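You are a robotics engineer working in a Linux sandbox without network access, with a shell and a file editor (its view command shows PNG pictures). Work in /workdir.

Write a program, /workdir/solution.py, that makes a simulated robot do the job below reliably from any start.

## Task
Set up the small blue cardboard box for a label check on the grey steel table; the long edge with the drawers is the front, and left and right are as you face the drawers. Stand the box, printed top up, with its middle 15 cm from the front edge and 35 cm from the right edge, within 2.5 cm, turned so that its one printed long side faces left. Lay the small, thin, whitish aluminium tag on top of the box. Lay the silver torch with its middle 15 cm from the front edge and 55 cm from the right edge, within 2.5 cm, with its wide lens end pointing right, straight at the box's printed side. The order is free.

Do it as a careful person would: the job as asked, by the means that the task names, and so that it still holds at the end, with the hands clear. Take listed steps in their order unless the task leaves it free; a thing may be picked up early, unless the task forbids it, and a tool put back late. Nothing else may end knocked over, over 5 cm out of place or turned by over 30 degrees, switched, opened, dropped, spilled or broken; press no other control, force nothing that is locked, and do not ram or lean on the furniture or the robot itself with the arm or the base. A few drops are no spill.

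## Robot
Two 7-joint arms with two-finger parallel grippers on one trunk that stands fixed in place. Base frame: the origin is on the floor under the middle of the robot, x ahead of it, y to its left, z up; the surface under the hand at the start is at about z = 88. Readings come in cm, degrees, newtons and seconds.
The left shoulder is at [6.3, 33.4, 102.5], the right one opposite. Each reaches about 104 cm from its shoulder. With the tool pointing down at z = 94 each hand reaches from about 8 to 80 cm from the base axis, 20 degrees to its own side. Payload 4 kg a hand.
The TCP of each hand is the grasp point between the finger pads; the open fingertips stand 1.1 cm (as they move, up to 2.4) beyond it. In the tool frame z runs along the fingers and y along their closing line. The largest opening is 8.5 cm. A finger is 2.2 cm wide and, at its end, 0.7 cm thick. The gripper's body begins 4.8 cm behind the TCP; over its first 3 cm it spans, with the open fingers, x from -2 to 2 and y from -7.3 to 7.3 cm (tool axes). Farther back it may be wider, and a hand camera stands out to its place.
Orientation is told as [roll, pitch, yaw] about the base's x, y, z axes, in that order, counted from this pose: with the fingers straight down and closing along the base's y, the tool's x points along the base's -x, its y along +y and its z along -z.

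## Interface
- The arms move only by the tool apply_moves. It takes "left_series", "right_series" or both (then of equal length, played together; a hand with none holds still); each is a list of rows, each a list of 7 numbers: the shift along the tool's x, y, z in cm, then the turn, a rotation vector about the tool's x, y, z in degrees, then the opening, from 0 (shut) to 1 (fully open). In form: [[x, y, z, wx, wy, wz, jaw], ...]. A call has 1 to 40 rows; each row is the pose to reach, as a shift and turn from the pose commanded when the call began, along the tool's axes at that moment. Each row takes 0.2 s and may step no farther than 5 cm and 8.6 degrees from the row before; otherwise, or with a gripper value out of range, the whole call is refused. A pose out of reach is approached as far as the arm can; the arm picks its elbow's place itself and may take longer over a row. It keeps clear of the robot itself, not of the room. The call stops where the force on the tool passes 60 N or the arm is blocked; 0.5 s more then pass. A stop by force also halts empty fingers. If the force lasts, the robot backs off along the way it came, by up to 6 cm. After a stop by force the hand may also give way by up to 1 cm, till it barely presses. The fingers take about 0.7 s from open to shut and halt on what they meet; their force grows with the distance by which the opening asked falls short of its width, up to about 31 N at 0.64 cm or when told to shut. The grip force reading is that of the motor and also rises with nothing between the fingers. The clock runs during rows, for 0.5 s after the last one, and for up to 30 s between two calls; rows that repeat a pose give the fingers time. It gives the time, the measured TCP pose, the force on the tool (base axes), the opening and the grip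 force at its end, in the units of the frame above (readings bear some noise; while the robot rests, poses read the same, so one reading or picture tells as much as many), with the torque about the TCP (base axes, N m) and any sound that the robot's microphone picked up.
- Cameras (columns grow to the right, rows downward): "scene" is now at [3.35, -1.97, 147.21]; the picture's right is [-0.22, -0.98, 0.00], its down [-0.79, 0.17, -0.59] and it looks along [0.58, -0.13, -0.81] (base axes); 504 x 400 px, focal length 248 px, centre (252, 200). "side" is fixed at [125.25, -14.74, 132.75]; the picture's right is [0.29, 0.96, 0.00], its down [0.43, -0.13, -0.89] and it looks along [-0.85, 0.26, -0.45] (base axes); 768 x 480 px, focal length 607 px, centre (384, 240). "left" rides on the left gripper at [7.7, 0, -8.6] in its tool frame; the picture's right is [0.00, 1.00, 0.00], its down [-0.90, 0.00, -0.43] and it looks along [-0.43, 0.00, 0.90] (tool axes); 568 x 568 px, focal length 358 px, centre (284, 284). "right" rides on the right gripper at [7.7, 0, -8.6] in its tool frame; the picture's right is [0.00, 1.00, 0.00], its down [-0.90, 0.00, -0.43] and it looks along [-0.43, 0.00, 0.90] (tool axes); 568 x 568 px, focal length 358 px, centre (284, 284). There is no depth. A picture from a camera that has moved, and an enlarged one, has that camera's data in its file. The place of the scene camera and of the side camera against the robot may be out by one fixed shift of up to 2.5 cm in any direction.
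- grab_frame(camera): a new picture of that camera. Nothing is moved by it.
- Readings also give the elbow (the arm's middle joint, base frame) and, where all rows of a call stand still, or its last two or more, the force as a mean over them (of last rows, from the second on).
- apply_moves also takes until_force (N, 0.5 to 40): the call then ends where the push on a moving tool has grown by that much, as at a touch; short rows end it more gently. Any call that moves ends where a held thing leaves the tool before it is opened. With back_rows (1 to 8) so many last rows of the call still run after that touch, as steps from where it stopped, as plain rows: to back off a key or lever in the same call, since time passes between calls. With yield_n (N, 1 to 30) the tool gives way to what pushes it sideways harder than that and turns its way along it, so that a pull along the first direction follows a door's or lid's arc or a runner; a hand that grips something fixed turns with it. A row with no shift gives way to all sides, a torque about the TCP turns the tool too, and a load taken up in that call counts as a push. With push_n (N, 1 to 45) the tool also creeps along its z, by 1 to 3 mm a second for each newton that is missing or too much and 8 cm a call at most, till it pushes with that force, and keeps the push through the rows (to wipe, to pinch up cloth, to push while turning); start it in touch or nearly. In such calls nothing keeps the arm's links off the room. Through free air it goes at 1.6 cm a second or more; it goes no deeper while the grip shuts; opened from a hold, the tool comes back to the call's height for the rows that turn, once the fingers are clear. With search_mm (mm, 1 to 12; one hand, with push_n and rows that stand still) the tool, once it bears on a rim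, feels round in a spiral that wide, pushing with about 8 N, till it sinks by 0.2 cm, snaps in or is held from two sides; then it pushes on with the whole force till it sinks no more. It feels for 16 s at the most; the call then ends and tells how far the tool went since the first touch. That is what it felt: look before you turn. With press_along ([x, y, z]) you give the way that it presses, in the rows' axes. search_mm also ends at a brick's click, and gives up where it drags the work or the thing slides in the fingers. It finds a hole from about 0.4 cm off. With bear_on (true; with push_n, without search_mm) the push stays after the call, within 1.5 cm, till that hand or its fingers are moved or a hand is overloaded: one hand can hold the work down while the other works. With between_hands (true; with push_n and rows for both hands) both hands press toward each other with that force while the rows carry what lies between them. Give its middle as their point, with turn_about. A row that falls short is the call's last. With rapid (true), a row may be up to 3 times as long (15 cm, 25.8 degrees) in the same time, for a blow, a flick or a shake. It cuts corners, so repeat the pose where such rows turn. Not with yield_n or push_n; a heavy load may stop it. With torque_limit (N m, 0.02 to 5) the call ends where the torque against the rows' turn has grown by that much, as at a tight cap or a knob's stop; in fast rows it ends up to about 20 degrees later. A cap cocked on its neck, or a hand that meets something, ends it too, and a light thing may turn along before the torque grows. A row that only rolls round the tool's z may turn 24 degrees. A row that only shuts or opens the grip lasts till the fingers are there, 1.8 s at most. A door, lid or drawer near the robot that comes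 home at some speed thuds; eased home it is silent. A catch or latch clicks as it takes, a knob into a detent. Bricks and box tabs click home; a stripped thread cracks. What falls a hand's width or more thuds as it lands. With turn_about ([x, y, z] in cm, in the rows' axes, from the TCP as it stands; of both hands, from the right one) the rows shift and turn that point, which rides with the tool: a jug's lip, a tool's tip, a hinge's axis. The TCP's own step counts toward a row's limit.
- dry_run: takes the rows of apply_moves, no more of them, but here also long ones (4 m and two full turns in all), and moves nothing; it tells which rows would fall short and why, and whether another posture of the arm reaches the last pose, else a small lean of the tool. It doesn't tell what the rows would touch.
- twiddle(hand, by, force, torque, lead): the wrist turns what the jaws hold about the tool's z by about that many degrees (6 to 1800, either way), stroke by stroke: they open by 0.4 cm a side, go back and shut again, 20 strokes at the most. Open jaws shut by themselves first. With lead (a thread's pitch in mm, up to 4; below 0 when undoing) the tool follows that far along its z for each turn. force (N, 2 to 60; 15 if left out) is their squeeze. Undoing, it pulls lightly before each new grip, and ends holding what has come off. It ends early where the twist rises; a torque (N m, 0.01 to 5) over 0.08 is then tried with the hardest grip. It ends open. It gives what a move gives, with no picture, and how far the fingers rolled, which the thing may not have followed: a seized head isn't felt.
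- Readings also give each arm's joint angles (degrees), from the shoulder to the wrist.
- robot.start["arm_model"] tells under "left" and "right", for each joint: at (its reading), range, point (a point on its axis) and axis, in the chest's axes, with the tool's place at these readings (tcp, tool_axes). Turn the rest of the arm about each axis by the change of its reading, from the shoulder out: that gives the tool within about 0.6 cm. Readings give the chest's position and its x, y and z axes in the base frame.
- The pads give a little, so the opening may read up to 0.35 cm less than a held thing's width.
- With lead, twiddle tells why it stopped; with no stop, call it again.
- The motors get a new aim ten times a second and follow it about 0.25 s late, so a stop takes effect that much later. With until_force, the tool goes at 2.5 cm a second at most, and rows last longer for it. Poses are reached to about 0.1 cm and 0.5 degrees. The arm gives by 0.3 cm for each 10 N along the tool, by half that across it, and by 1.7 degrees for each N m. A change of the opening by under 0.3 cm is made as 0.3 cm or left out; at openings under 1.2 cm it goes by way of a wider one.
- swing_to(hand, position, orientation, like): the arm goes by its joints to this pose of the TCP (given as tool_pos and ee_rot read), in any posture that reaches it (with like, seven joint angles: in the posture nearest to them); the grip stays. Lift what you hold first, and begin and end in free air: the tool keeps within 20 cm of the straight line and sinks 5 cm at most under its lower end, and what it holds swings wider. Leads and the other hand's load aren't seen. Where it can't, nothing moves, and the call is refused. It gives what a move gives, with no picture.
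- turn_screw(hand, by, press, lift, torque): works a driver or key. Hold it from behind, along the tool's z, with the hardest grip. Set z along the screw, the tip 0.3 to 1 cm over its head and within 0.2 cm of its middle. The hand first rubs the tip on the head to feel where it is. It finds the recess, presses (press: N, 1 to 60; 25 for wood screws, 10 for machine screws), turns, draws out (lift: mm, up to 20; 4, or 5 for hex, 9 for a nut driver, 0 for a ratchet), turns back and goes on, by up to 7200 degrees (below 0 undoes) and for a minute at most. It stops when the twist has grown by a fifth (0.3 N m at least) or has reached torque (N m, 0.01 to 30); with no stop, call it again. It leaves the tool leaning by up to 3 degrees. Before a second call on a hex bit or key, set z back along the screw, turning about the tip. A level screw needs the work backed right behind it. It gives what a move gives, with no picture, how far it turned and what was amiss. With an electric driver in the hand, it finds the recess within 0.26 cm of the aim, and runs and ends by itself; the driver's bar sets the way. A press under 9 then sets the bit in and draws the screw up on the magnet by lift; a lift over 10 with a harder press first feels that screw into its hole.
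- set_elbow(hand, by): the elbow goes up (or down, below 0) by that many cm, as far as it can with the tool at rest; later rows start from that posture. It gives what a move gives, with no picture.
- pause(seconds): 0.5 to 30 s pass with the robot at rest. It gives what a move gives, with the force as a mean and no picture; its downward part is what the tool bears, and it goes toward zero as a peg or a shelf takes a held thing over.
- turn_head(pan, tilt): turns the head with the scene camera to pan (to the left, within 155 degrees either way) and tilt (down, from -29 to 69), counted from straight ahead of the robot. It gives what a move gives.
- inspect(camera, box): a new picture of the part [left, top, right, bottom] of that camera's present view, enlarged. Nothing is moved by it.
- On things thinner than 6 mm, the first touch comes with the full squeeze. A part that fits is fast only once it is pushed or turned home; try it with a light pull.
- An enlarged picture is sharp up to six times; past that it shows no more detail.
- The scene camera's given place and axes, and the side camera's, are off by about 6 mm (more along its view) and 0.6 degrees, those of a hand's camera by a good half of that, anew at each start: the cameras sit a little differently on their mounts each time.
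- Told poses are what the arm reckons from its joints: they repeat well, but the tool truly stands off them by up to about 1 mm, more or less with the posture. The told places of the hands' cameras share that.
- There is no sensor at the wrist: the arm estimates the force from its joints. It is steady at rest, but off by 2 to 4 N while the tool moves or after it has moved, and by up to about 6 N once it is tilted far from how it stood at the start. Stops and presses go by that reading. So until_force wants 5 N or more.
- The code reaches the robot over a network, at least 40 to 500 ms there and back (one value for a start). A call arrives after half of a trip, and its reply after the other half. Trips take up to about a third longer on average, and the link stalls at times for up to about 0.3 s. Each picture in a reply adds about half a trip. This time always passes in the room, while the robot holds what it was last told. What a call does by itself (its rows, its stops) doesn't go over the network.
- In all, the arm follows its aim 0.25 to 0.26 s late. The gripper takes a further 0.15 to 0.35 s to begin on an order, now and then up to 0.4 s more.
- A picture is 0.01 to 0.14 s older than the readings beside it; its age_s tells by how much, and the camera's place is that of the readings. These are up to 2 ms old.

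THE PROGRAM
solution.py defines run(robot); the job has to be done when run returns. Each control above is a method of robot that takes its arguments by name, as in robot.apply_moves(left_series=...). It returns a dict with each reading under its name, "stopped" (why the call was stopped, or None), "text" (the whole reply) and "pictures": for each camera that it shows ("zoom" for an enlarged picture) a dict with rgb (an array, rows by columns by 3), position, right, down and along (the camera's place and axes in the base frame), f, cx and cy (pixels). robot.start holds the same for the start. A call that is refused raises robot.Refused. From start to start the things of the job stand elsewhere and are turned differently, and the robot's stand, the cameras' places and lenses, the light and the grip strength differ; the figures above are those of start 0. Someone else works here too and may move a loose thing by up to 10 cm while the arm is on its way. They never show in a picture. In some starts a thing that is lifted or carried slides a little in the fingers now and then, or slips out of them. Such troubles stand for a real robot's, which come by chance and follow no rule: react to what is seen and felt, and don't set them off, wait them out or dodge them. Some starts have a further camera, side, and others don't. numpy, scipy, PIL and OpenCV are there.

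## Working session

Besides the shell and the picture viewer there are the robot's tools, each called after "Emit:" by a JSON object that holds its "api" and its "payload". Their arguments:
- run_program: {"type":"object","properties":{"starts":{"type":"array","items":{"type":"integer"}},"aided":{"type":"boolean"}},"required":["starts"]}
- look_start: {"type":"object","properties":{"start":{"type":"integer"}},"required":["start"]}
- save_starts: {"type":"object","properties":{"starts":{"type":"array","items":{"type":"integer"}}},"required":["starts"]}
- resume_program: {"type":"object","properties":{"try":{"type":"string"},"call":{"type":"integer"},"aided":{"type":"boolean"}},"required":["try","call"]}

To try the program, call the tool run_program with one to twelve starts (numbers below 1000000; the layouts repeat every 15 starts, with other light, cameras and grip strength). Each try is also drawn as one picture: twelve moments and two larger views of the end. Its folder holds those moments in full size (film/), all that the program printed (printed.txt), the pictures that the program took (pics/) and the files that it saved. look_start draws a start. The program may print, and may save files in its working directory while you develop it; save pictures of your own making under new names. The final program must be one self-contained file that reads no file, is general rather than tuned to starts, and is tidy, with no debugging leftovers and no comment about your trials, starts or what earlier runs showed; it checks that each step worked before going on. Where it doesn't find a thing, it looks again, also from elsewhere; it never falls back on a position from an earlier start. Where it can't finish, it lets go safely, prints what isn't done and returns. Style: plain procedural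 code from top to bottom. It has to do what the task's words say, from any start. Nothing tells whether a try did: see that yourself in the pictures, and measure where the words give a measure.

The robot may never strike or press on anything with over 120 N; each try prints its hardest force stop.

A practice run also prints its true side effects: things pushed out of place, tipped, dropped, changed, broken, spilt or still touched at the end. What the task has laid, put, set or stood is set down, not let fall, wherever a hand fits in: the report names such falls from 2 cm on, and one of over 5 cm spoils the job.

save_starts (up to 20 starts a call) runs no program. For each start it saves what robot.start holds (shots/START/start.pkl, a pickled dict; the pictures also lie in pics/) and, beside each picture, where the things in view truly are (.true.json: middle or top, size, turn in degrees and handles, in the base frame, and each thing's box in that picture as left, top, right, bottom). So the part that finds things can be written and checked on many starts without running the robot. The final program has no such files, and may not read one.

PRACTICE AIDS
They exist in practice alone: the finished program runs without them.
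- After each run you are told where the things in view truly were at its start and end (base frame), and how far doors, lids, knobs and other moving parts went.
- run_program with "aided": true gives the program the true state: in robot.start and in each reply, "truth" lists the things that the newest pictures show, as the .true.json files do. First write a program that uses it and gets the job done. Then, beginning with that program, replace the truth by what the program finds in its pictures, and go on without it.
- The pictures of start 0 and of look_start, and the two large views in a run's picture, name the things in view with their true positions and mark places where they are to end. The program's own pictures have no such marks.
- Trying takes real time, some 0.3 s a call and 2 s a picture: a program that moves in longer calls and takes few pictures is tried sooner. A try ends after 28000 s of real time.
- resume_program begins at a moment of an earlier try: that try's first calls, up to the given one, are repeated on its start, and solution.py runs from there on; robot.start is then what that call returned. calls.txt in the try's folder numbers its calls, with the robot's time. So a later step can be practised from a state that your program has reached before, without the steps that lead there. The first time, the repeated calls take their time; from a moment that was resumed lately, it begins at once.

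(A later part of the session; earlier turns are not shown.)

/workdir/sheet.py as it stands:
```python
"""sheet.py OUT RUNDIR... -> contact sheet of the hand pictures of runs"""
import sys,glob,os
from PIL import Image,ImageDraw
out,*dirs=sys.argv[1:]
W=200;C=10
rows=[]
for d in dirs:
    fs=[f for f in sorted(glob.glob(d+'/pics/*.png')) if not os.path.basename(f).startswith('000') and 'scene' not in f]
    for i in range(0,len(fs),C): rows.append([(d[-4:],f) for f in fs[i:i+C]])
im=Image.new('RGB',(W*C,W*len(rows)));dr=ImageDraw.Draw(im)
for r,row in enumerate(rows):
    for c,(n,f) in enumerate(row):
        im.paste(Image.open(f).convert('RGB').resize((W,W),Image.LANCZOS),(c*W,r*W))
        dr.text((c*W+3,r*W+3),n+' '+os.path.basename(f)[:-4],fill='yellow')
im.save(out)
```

View /tmp/sheet_a.png

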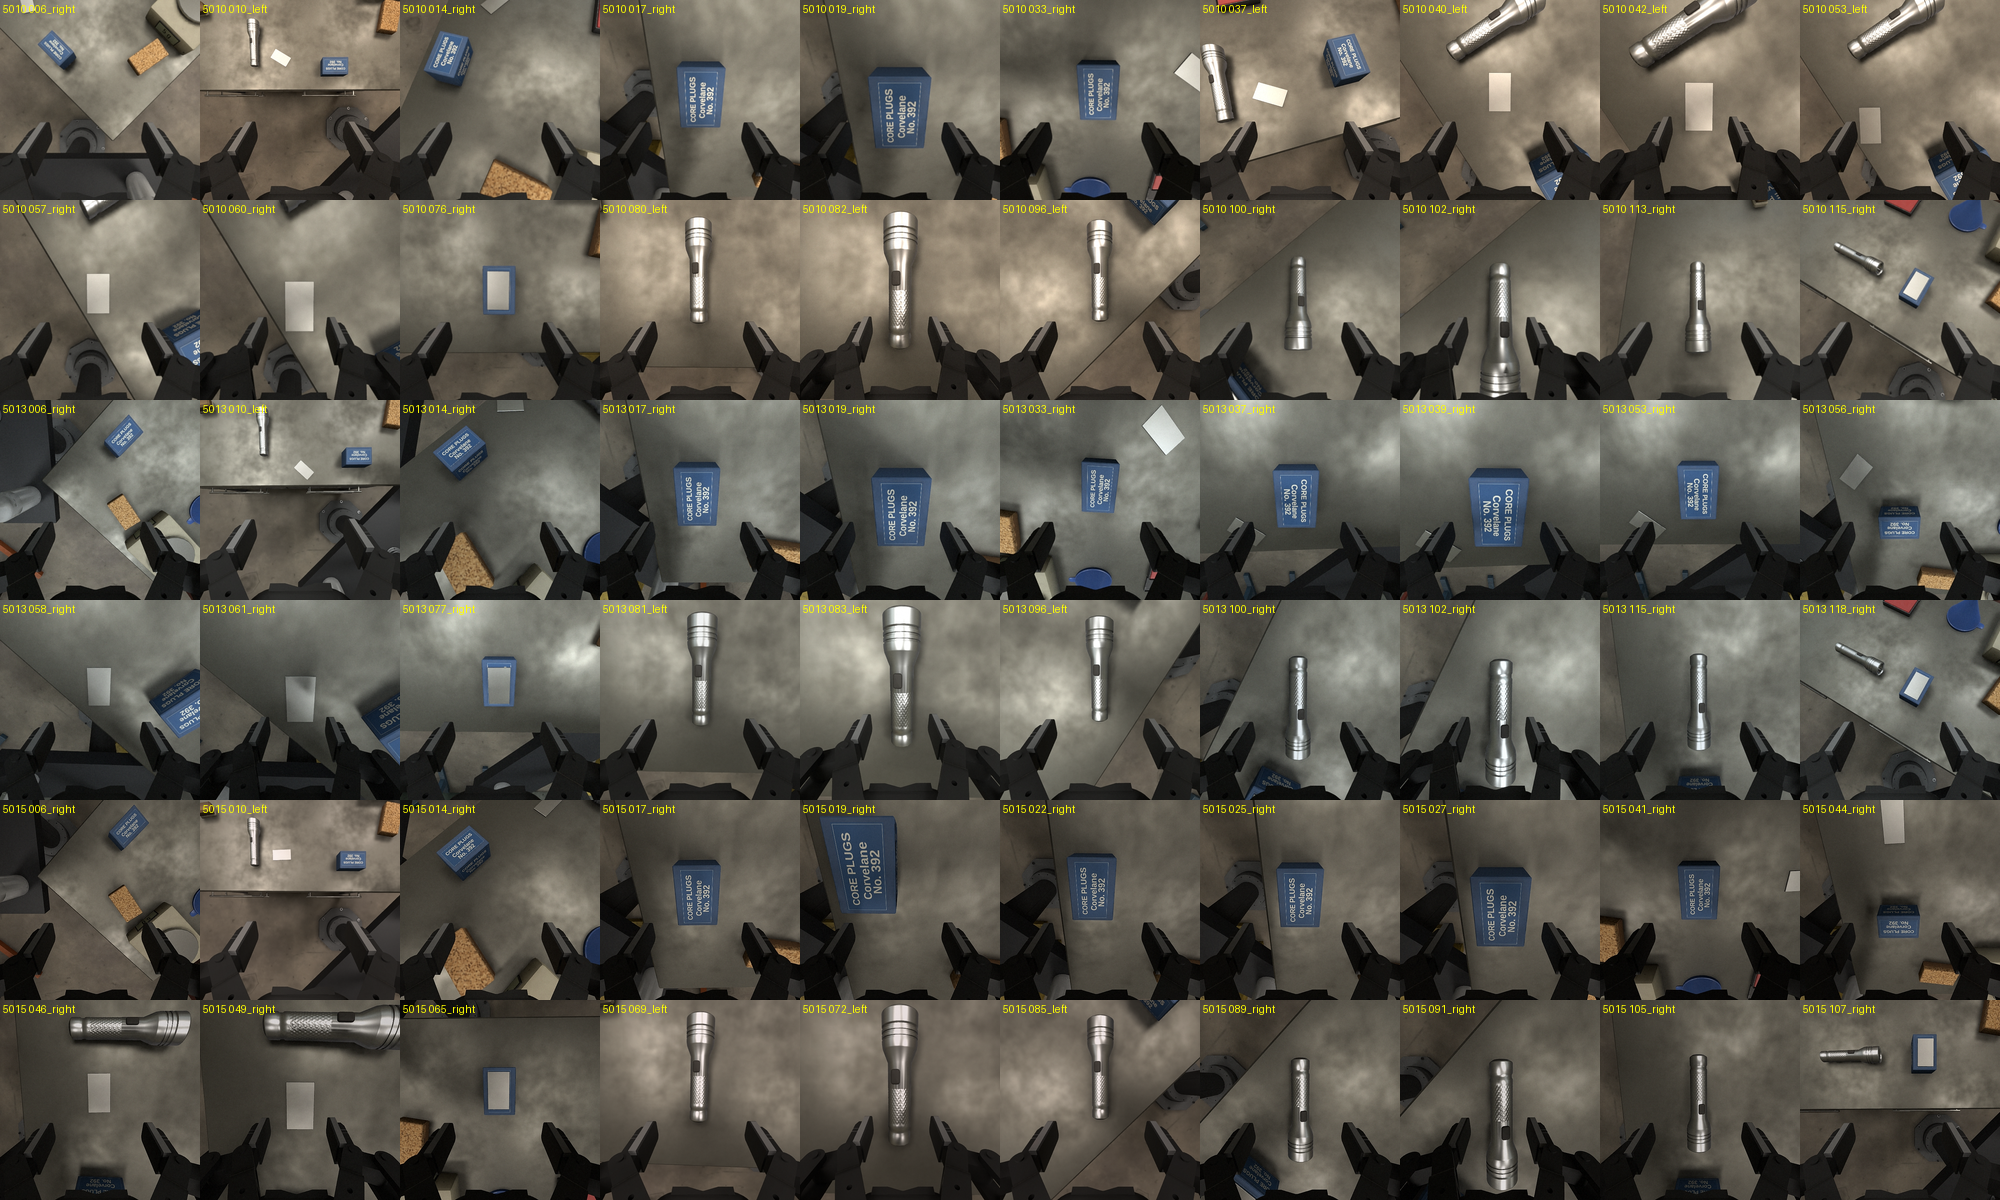

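```bash
cd /workdir && python3 sheet.py /tmp/sheet_b.png runs/017_start5012 runs/017_start5014 runs/017_start5016 runs/017_start5019 && python3 - <<'E'
import glob,os
from PIL import Image,ImageDraw
W=380;im=Image.new('RGB',(W*4,W*3));dr=ImageDraw.Draw(im)
for i,d in enumerate(sorted(glob.glob('/workdir/runs/017_*'))):
    f=sorted(glob.glob(d+'/pics/*.png'))[-1]
    im.paste(Image.open(f).convert('RGB').resize((W,W),Image.LANCZOS),(i%4*W,i//4*W)); dr.text((i%4*W+4,i//4*W+4),d[-4:],fill='yellow')
im.save('/tmp/ends.png')
E
```

```text
(no output)
```

View /tmp/sheet_b.png

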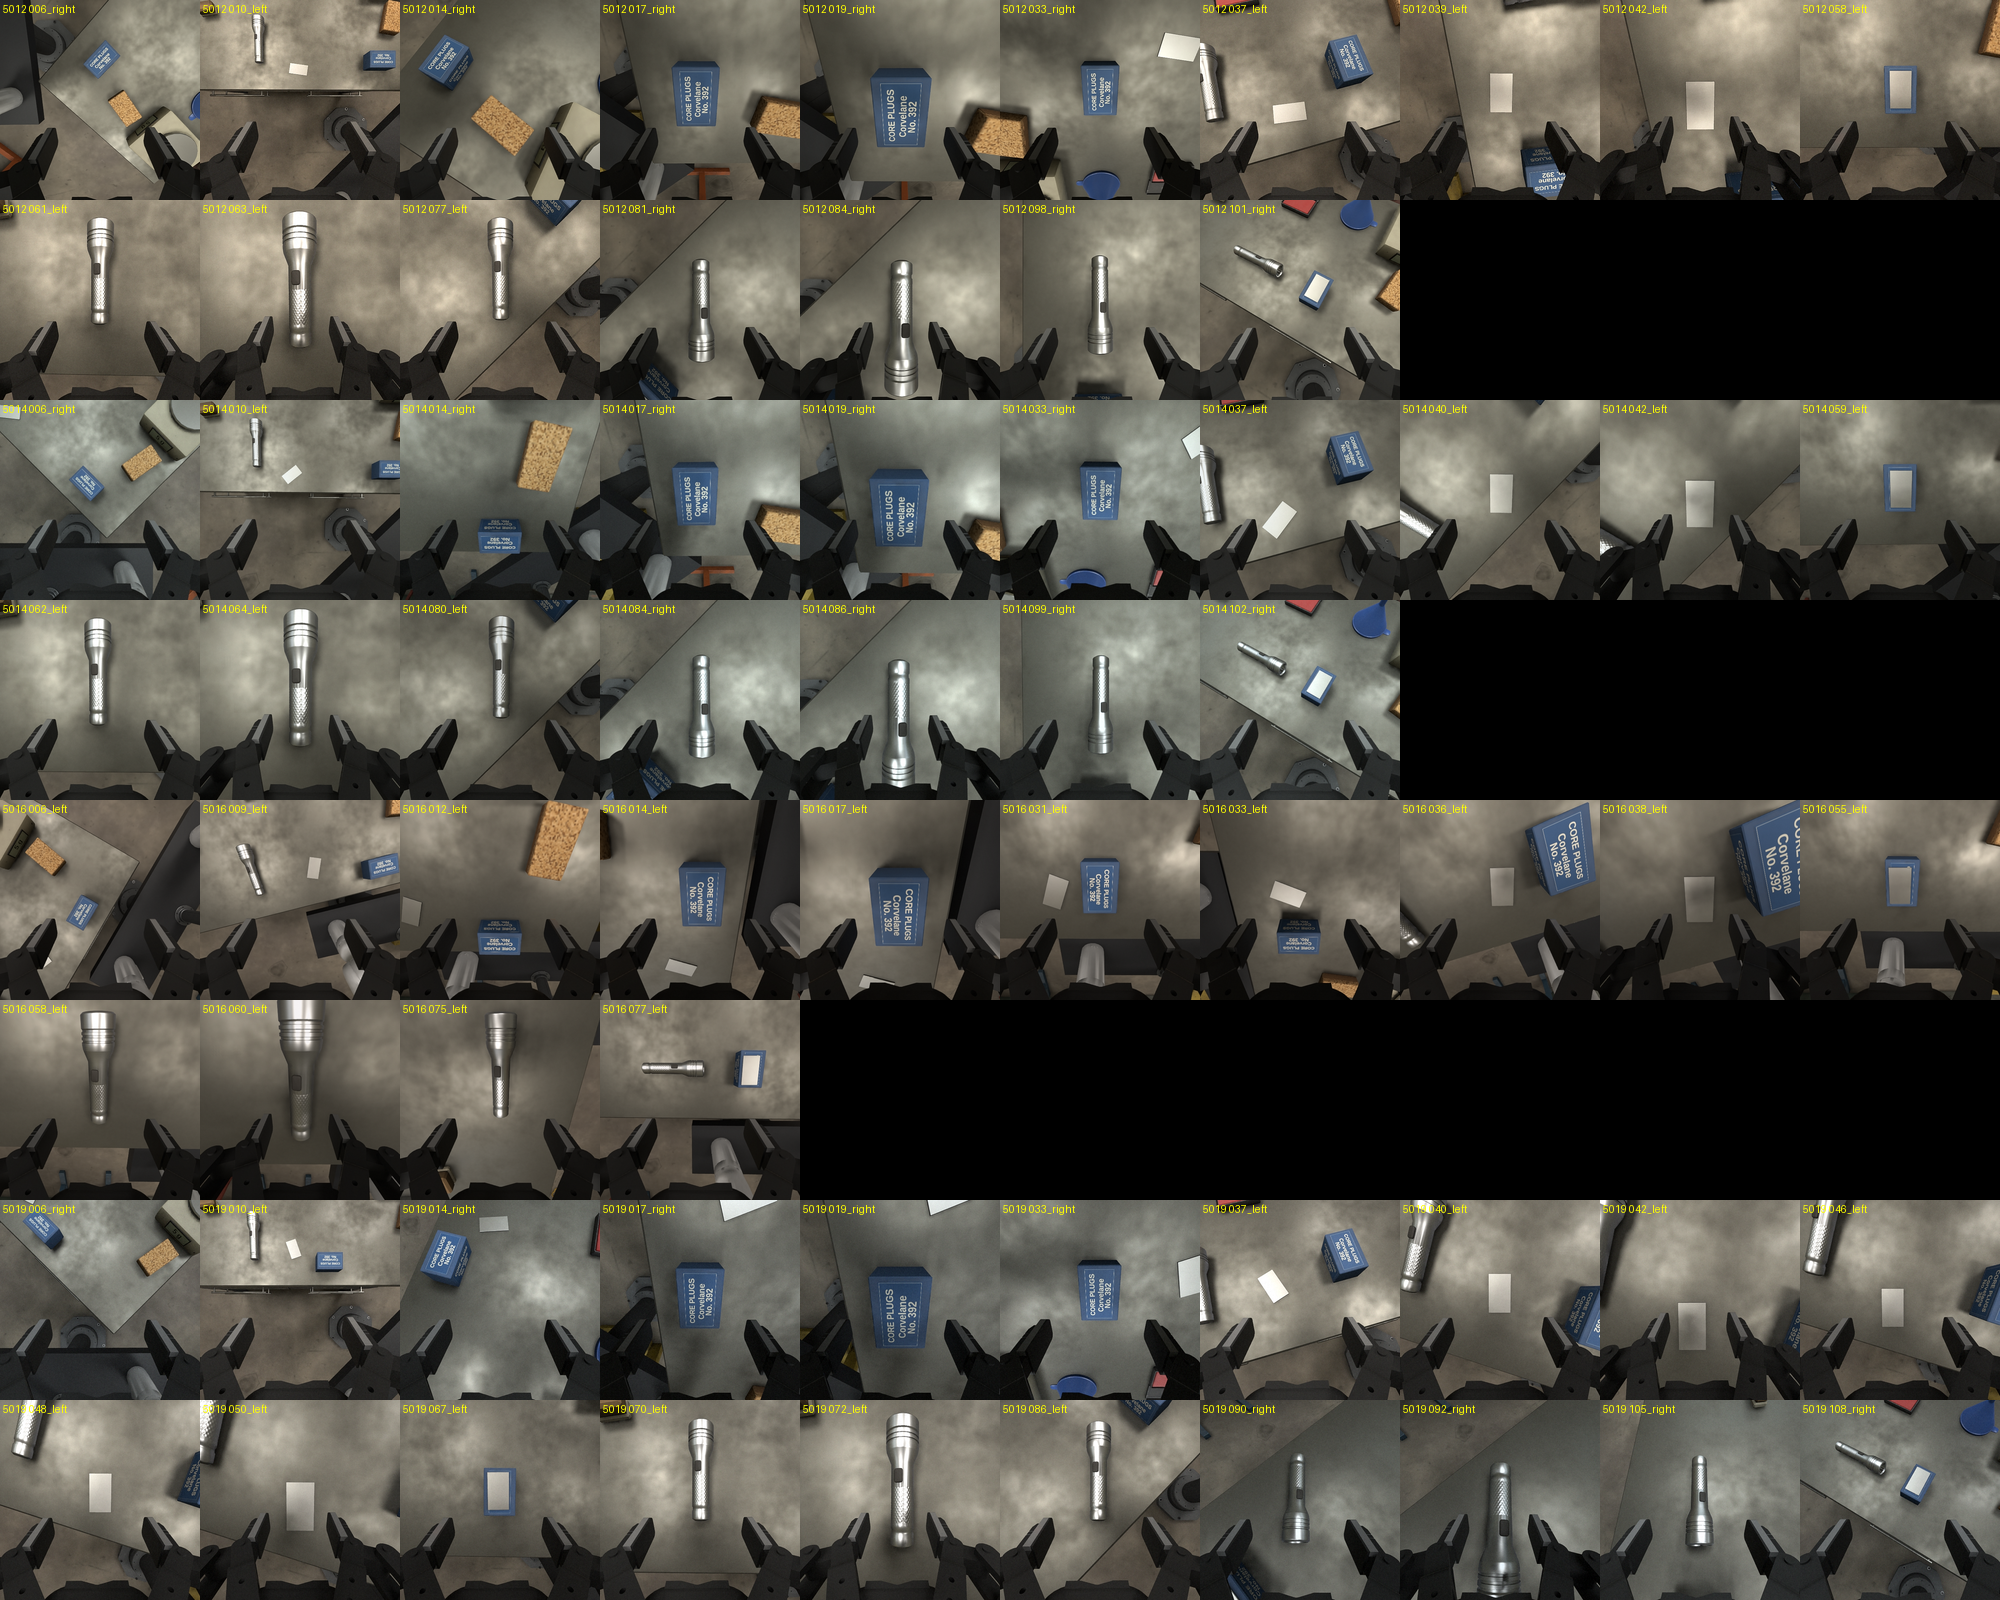

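View /tmp/ends.png

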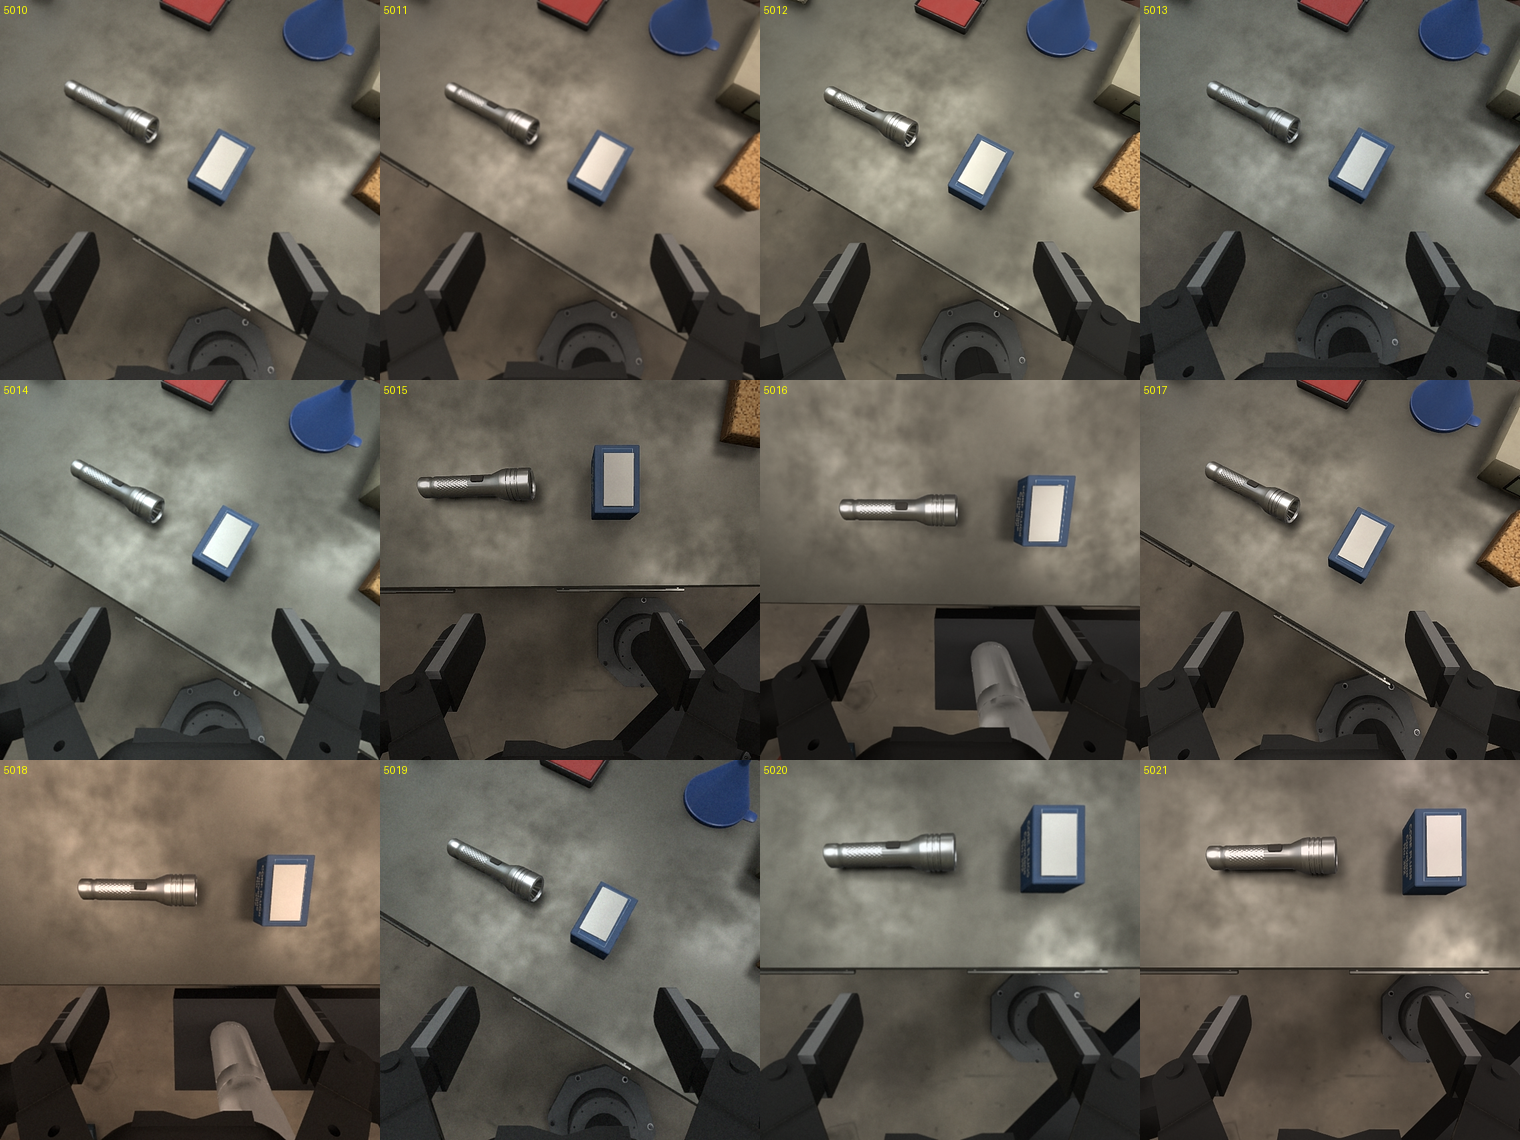

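```bash
cd /workdir && for d in runs/017_*; do cmp solution.py $d/solution.py || echo DIFF $d; done; echo checked; grep -n "^import\|^from" solution.py
```

```text
checked
11:import cv2
12:import numpy as np
13:from scipy.spatial import cKDTree
14:from scipy.spatial.transform import Rotation
```

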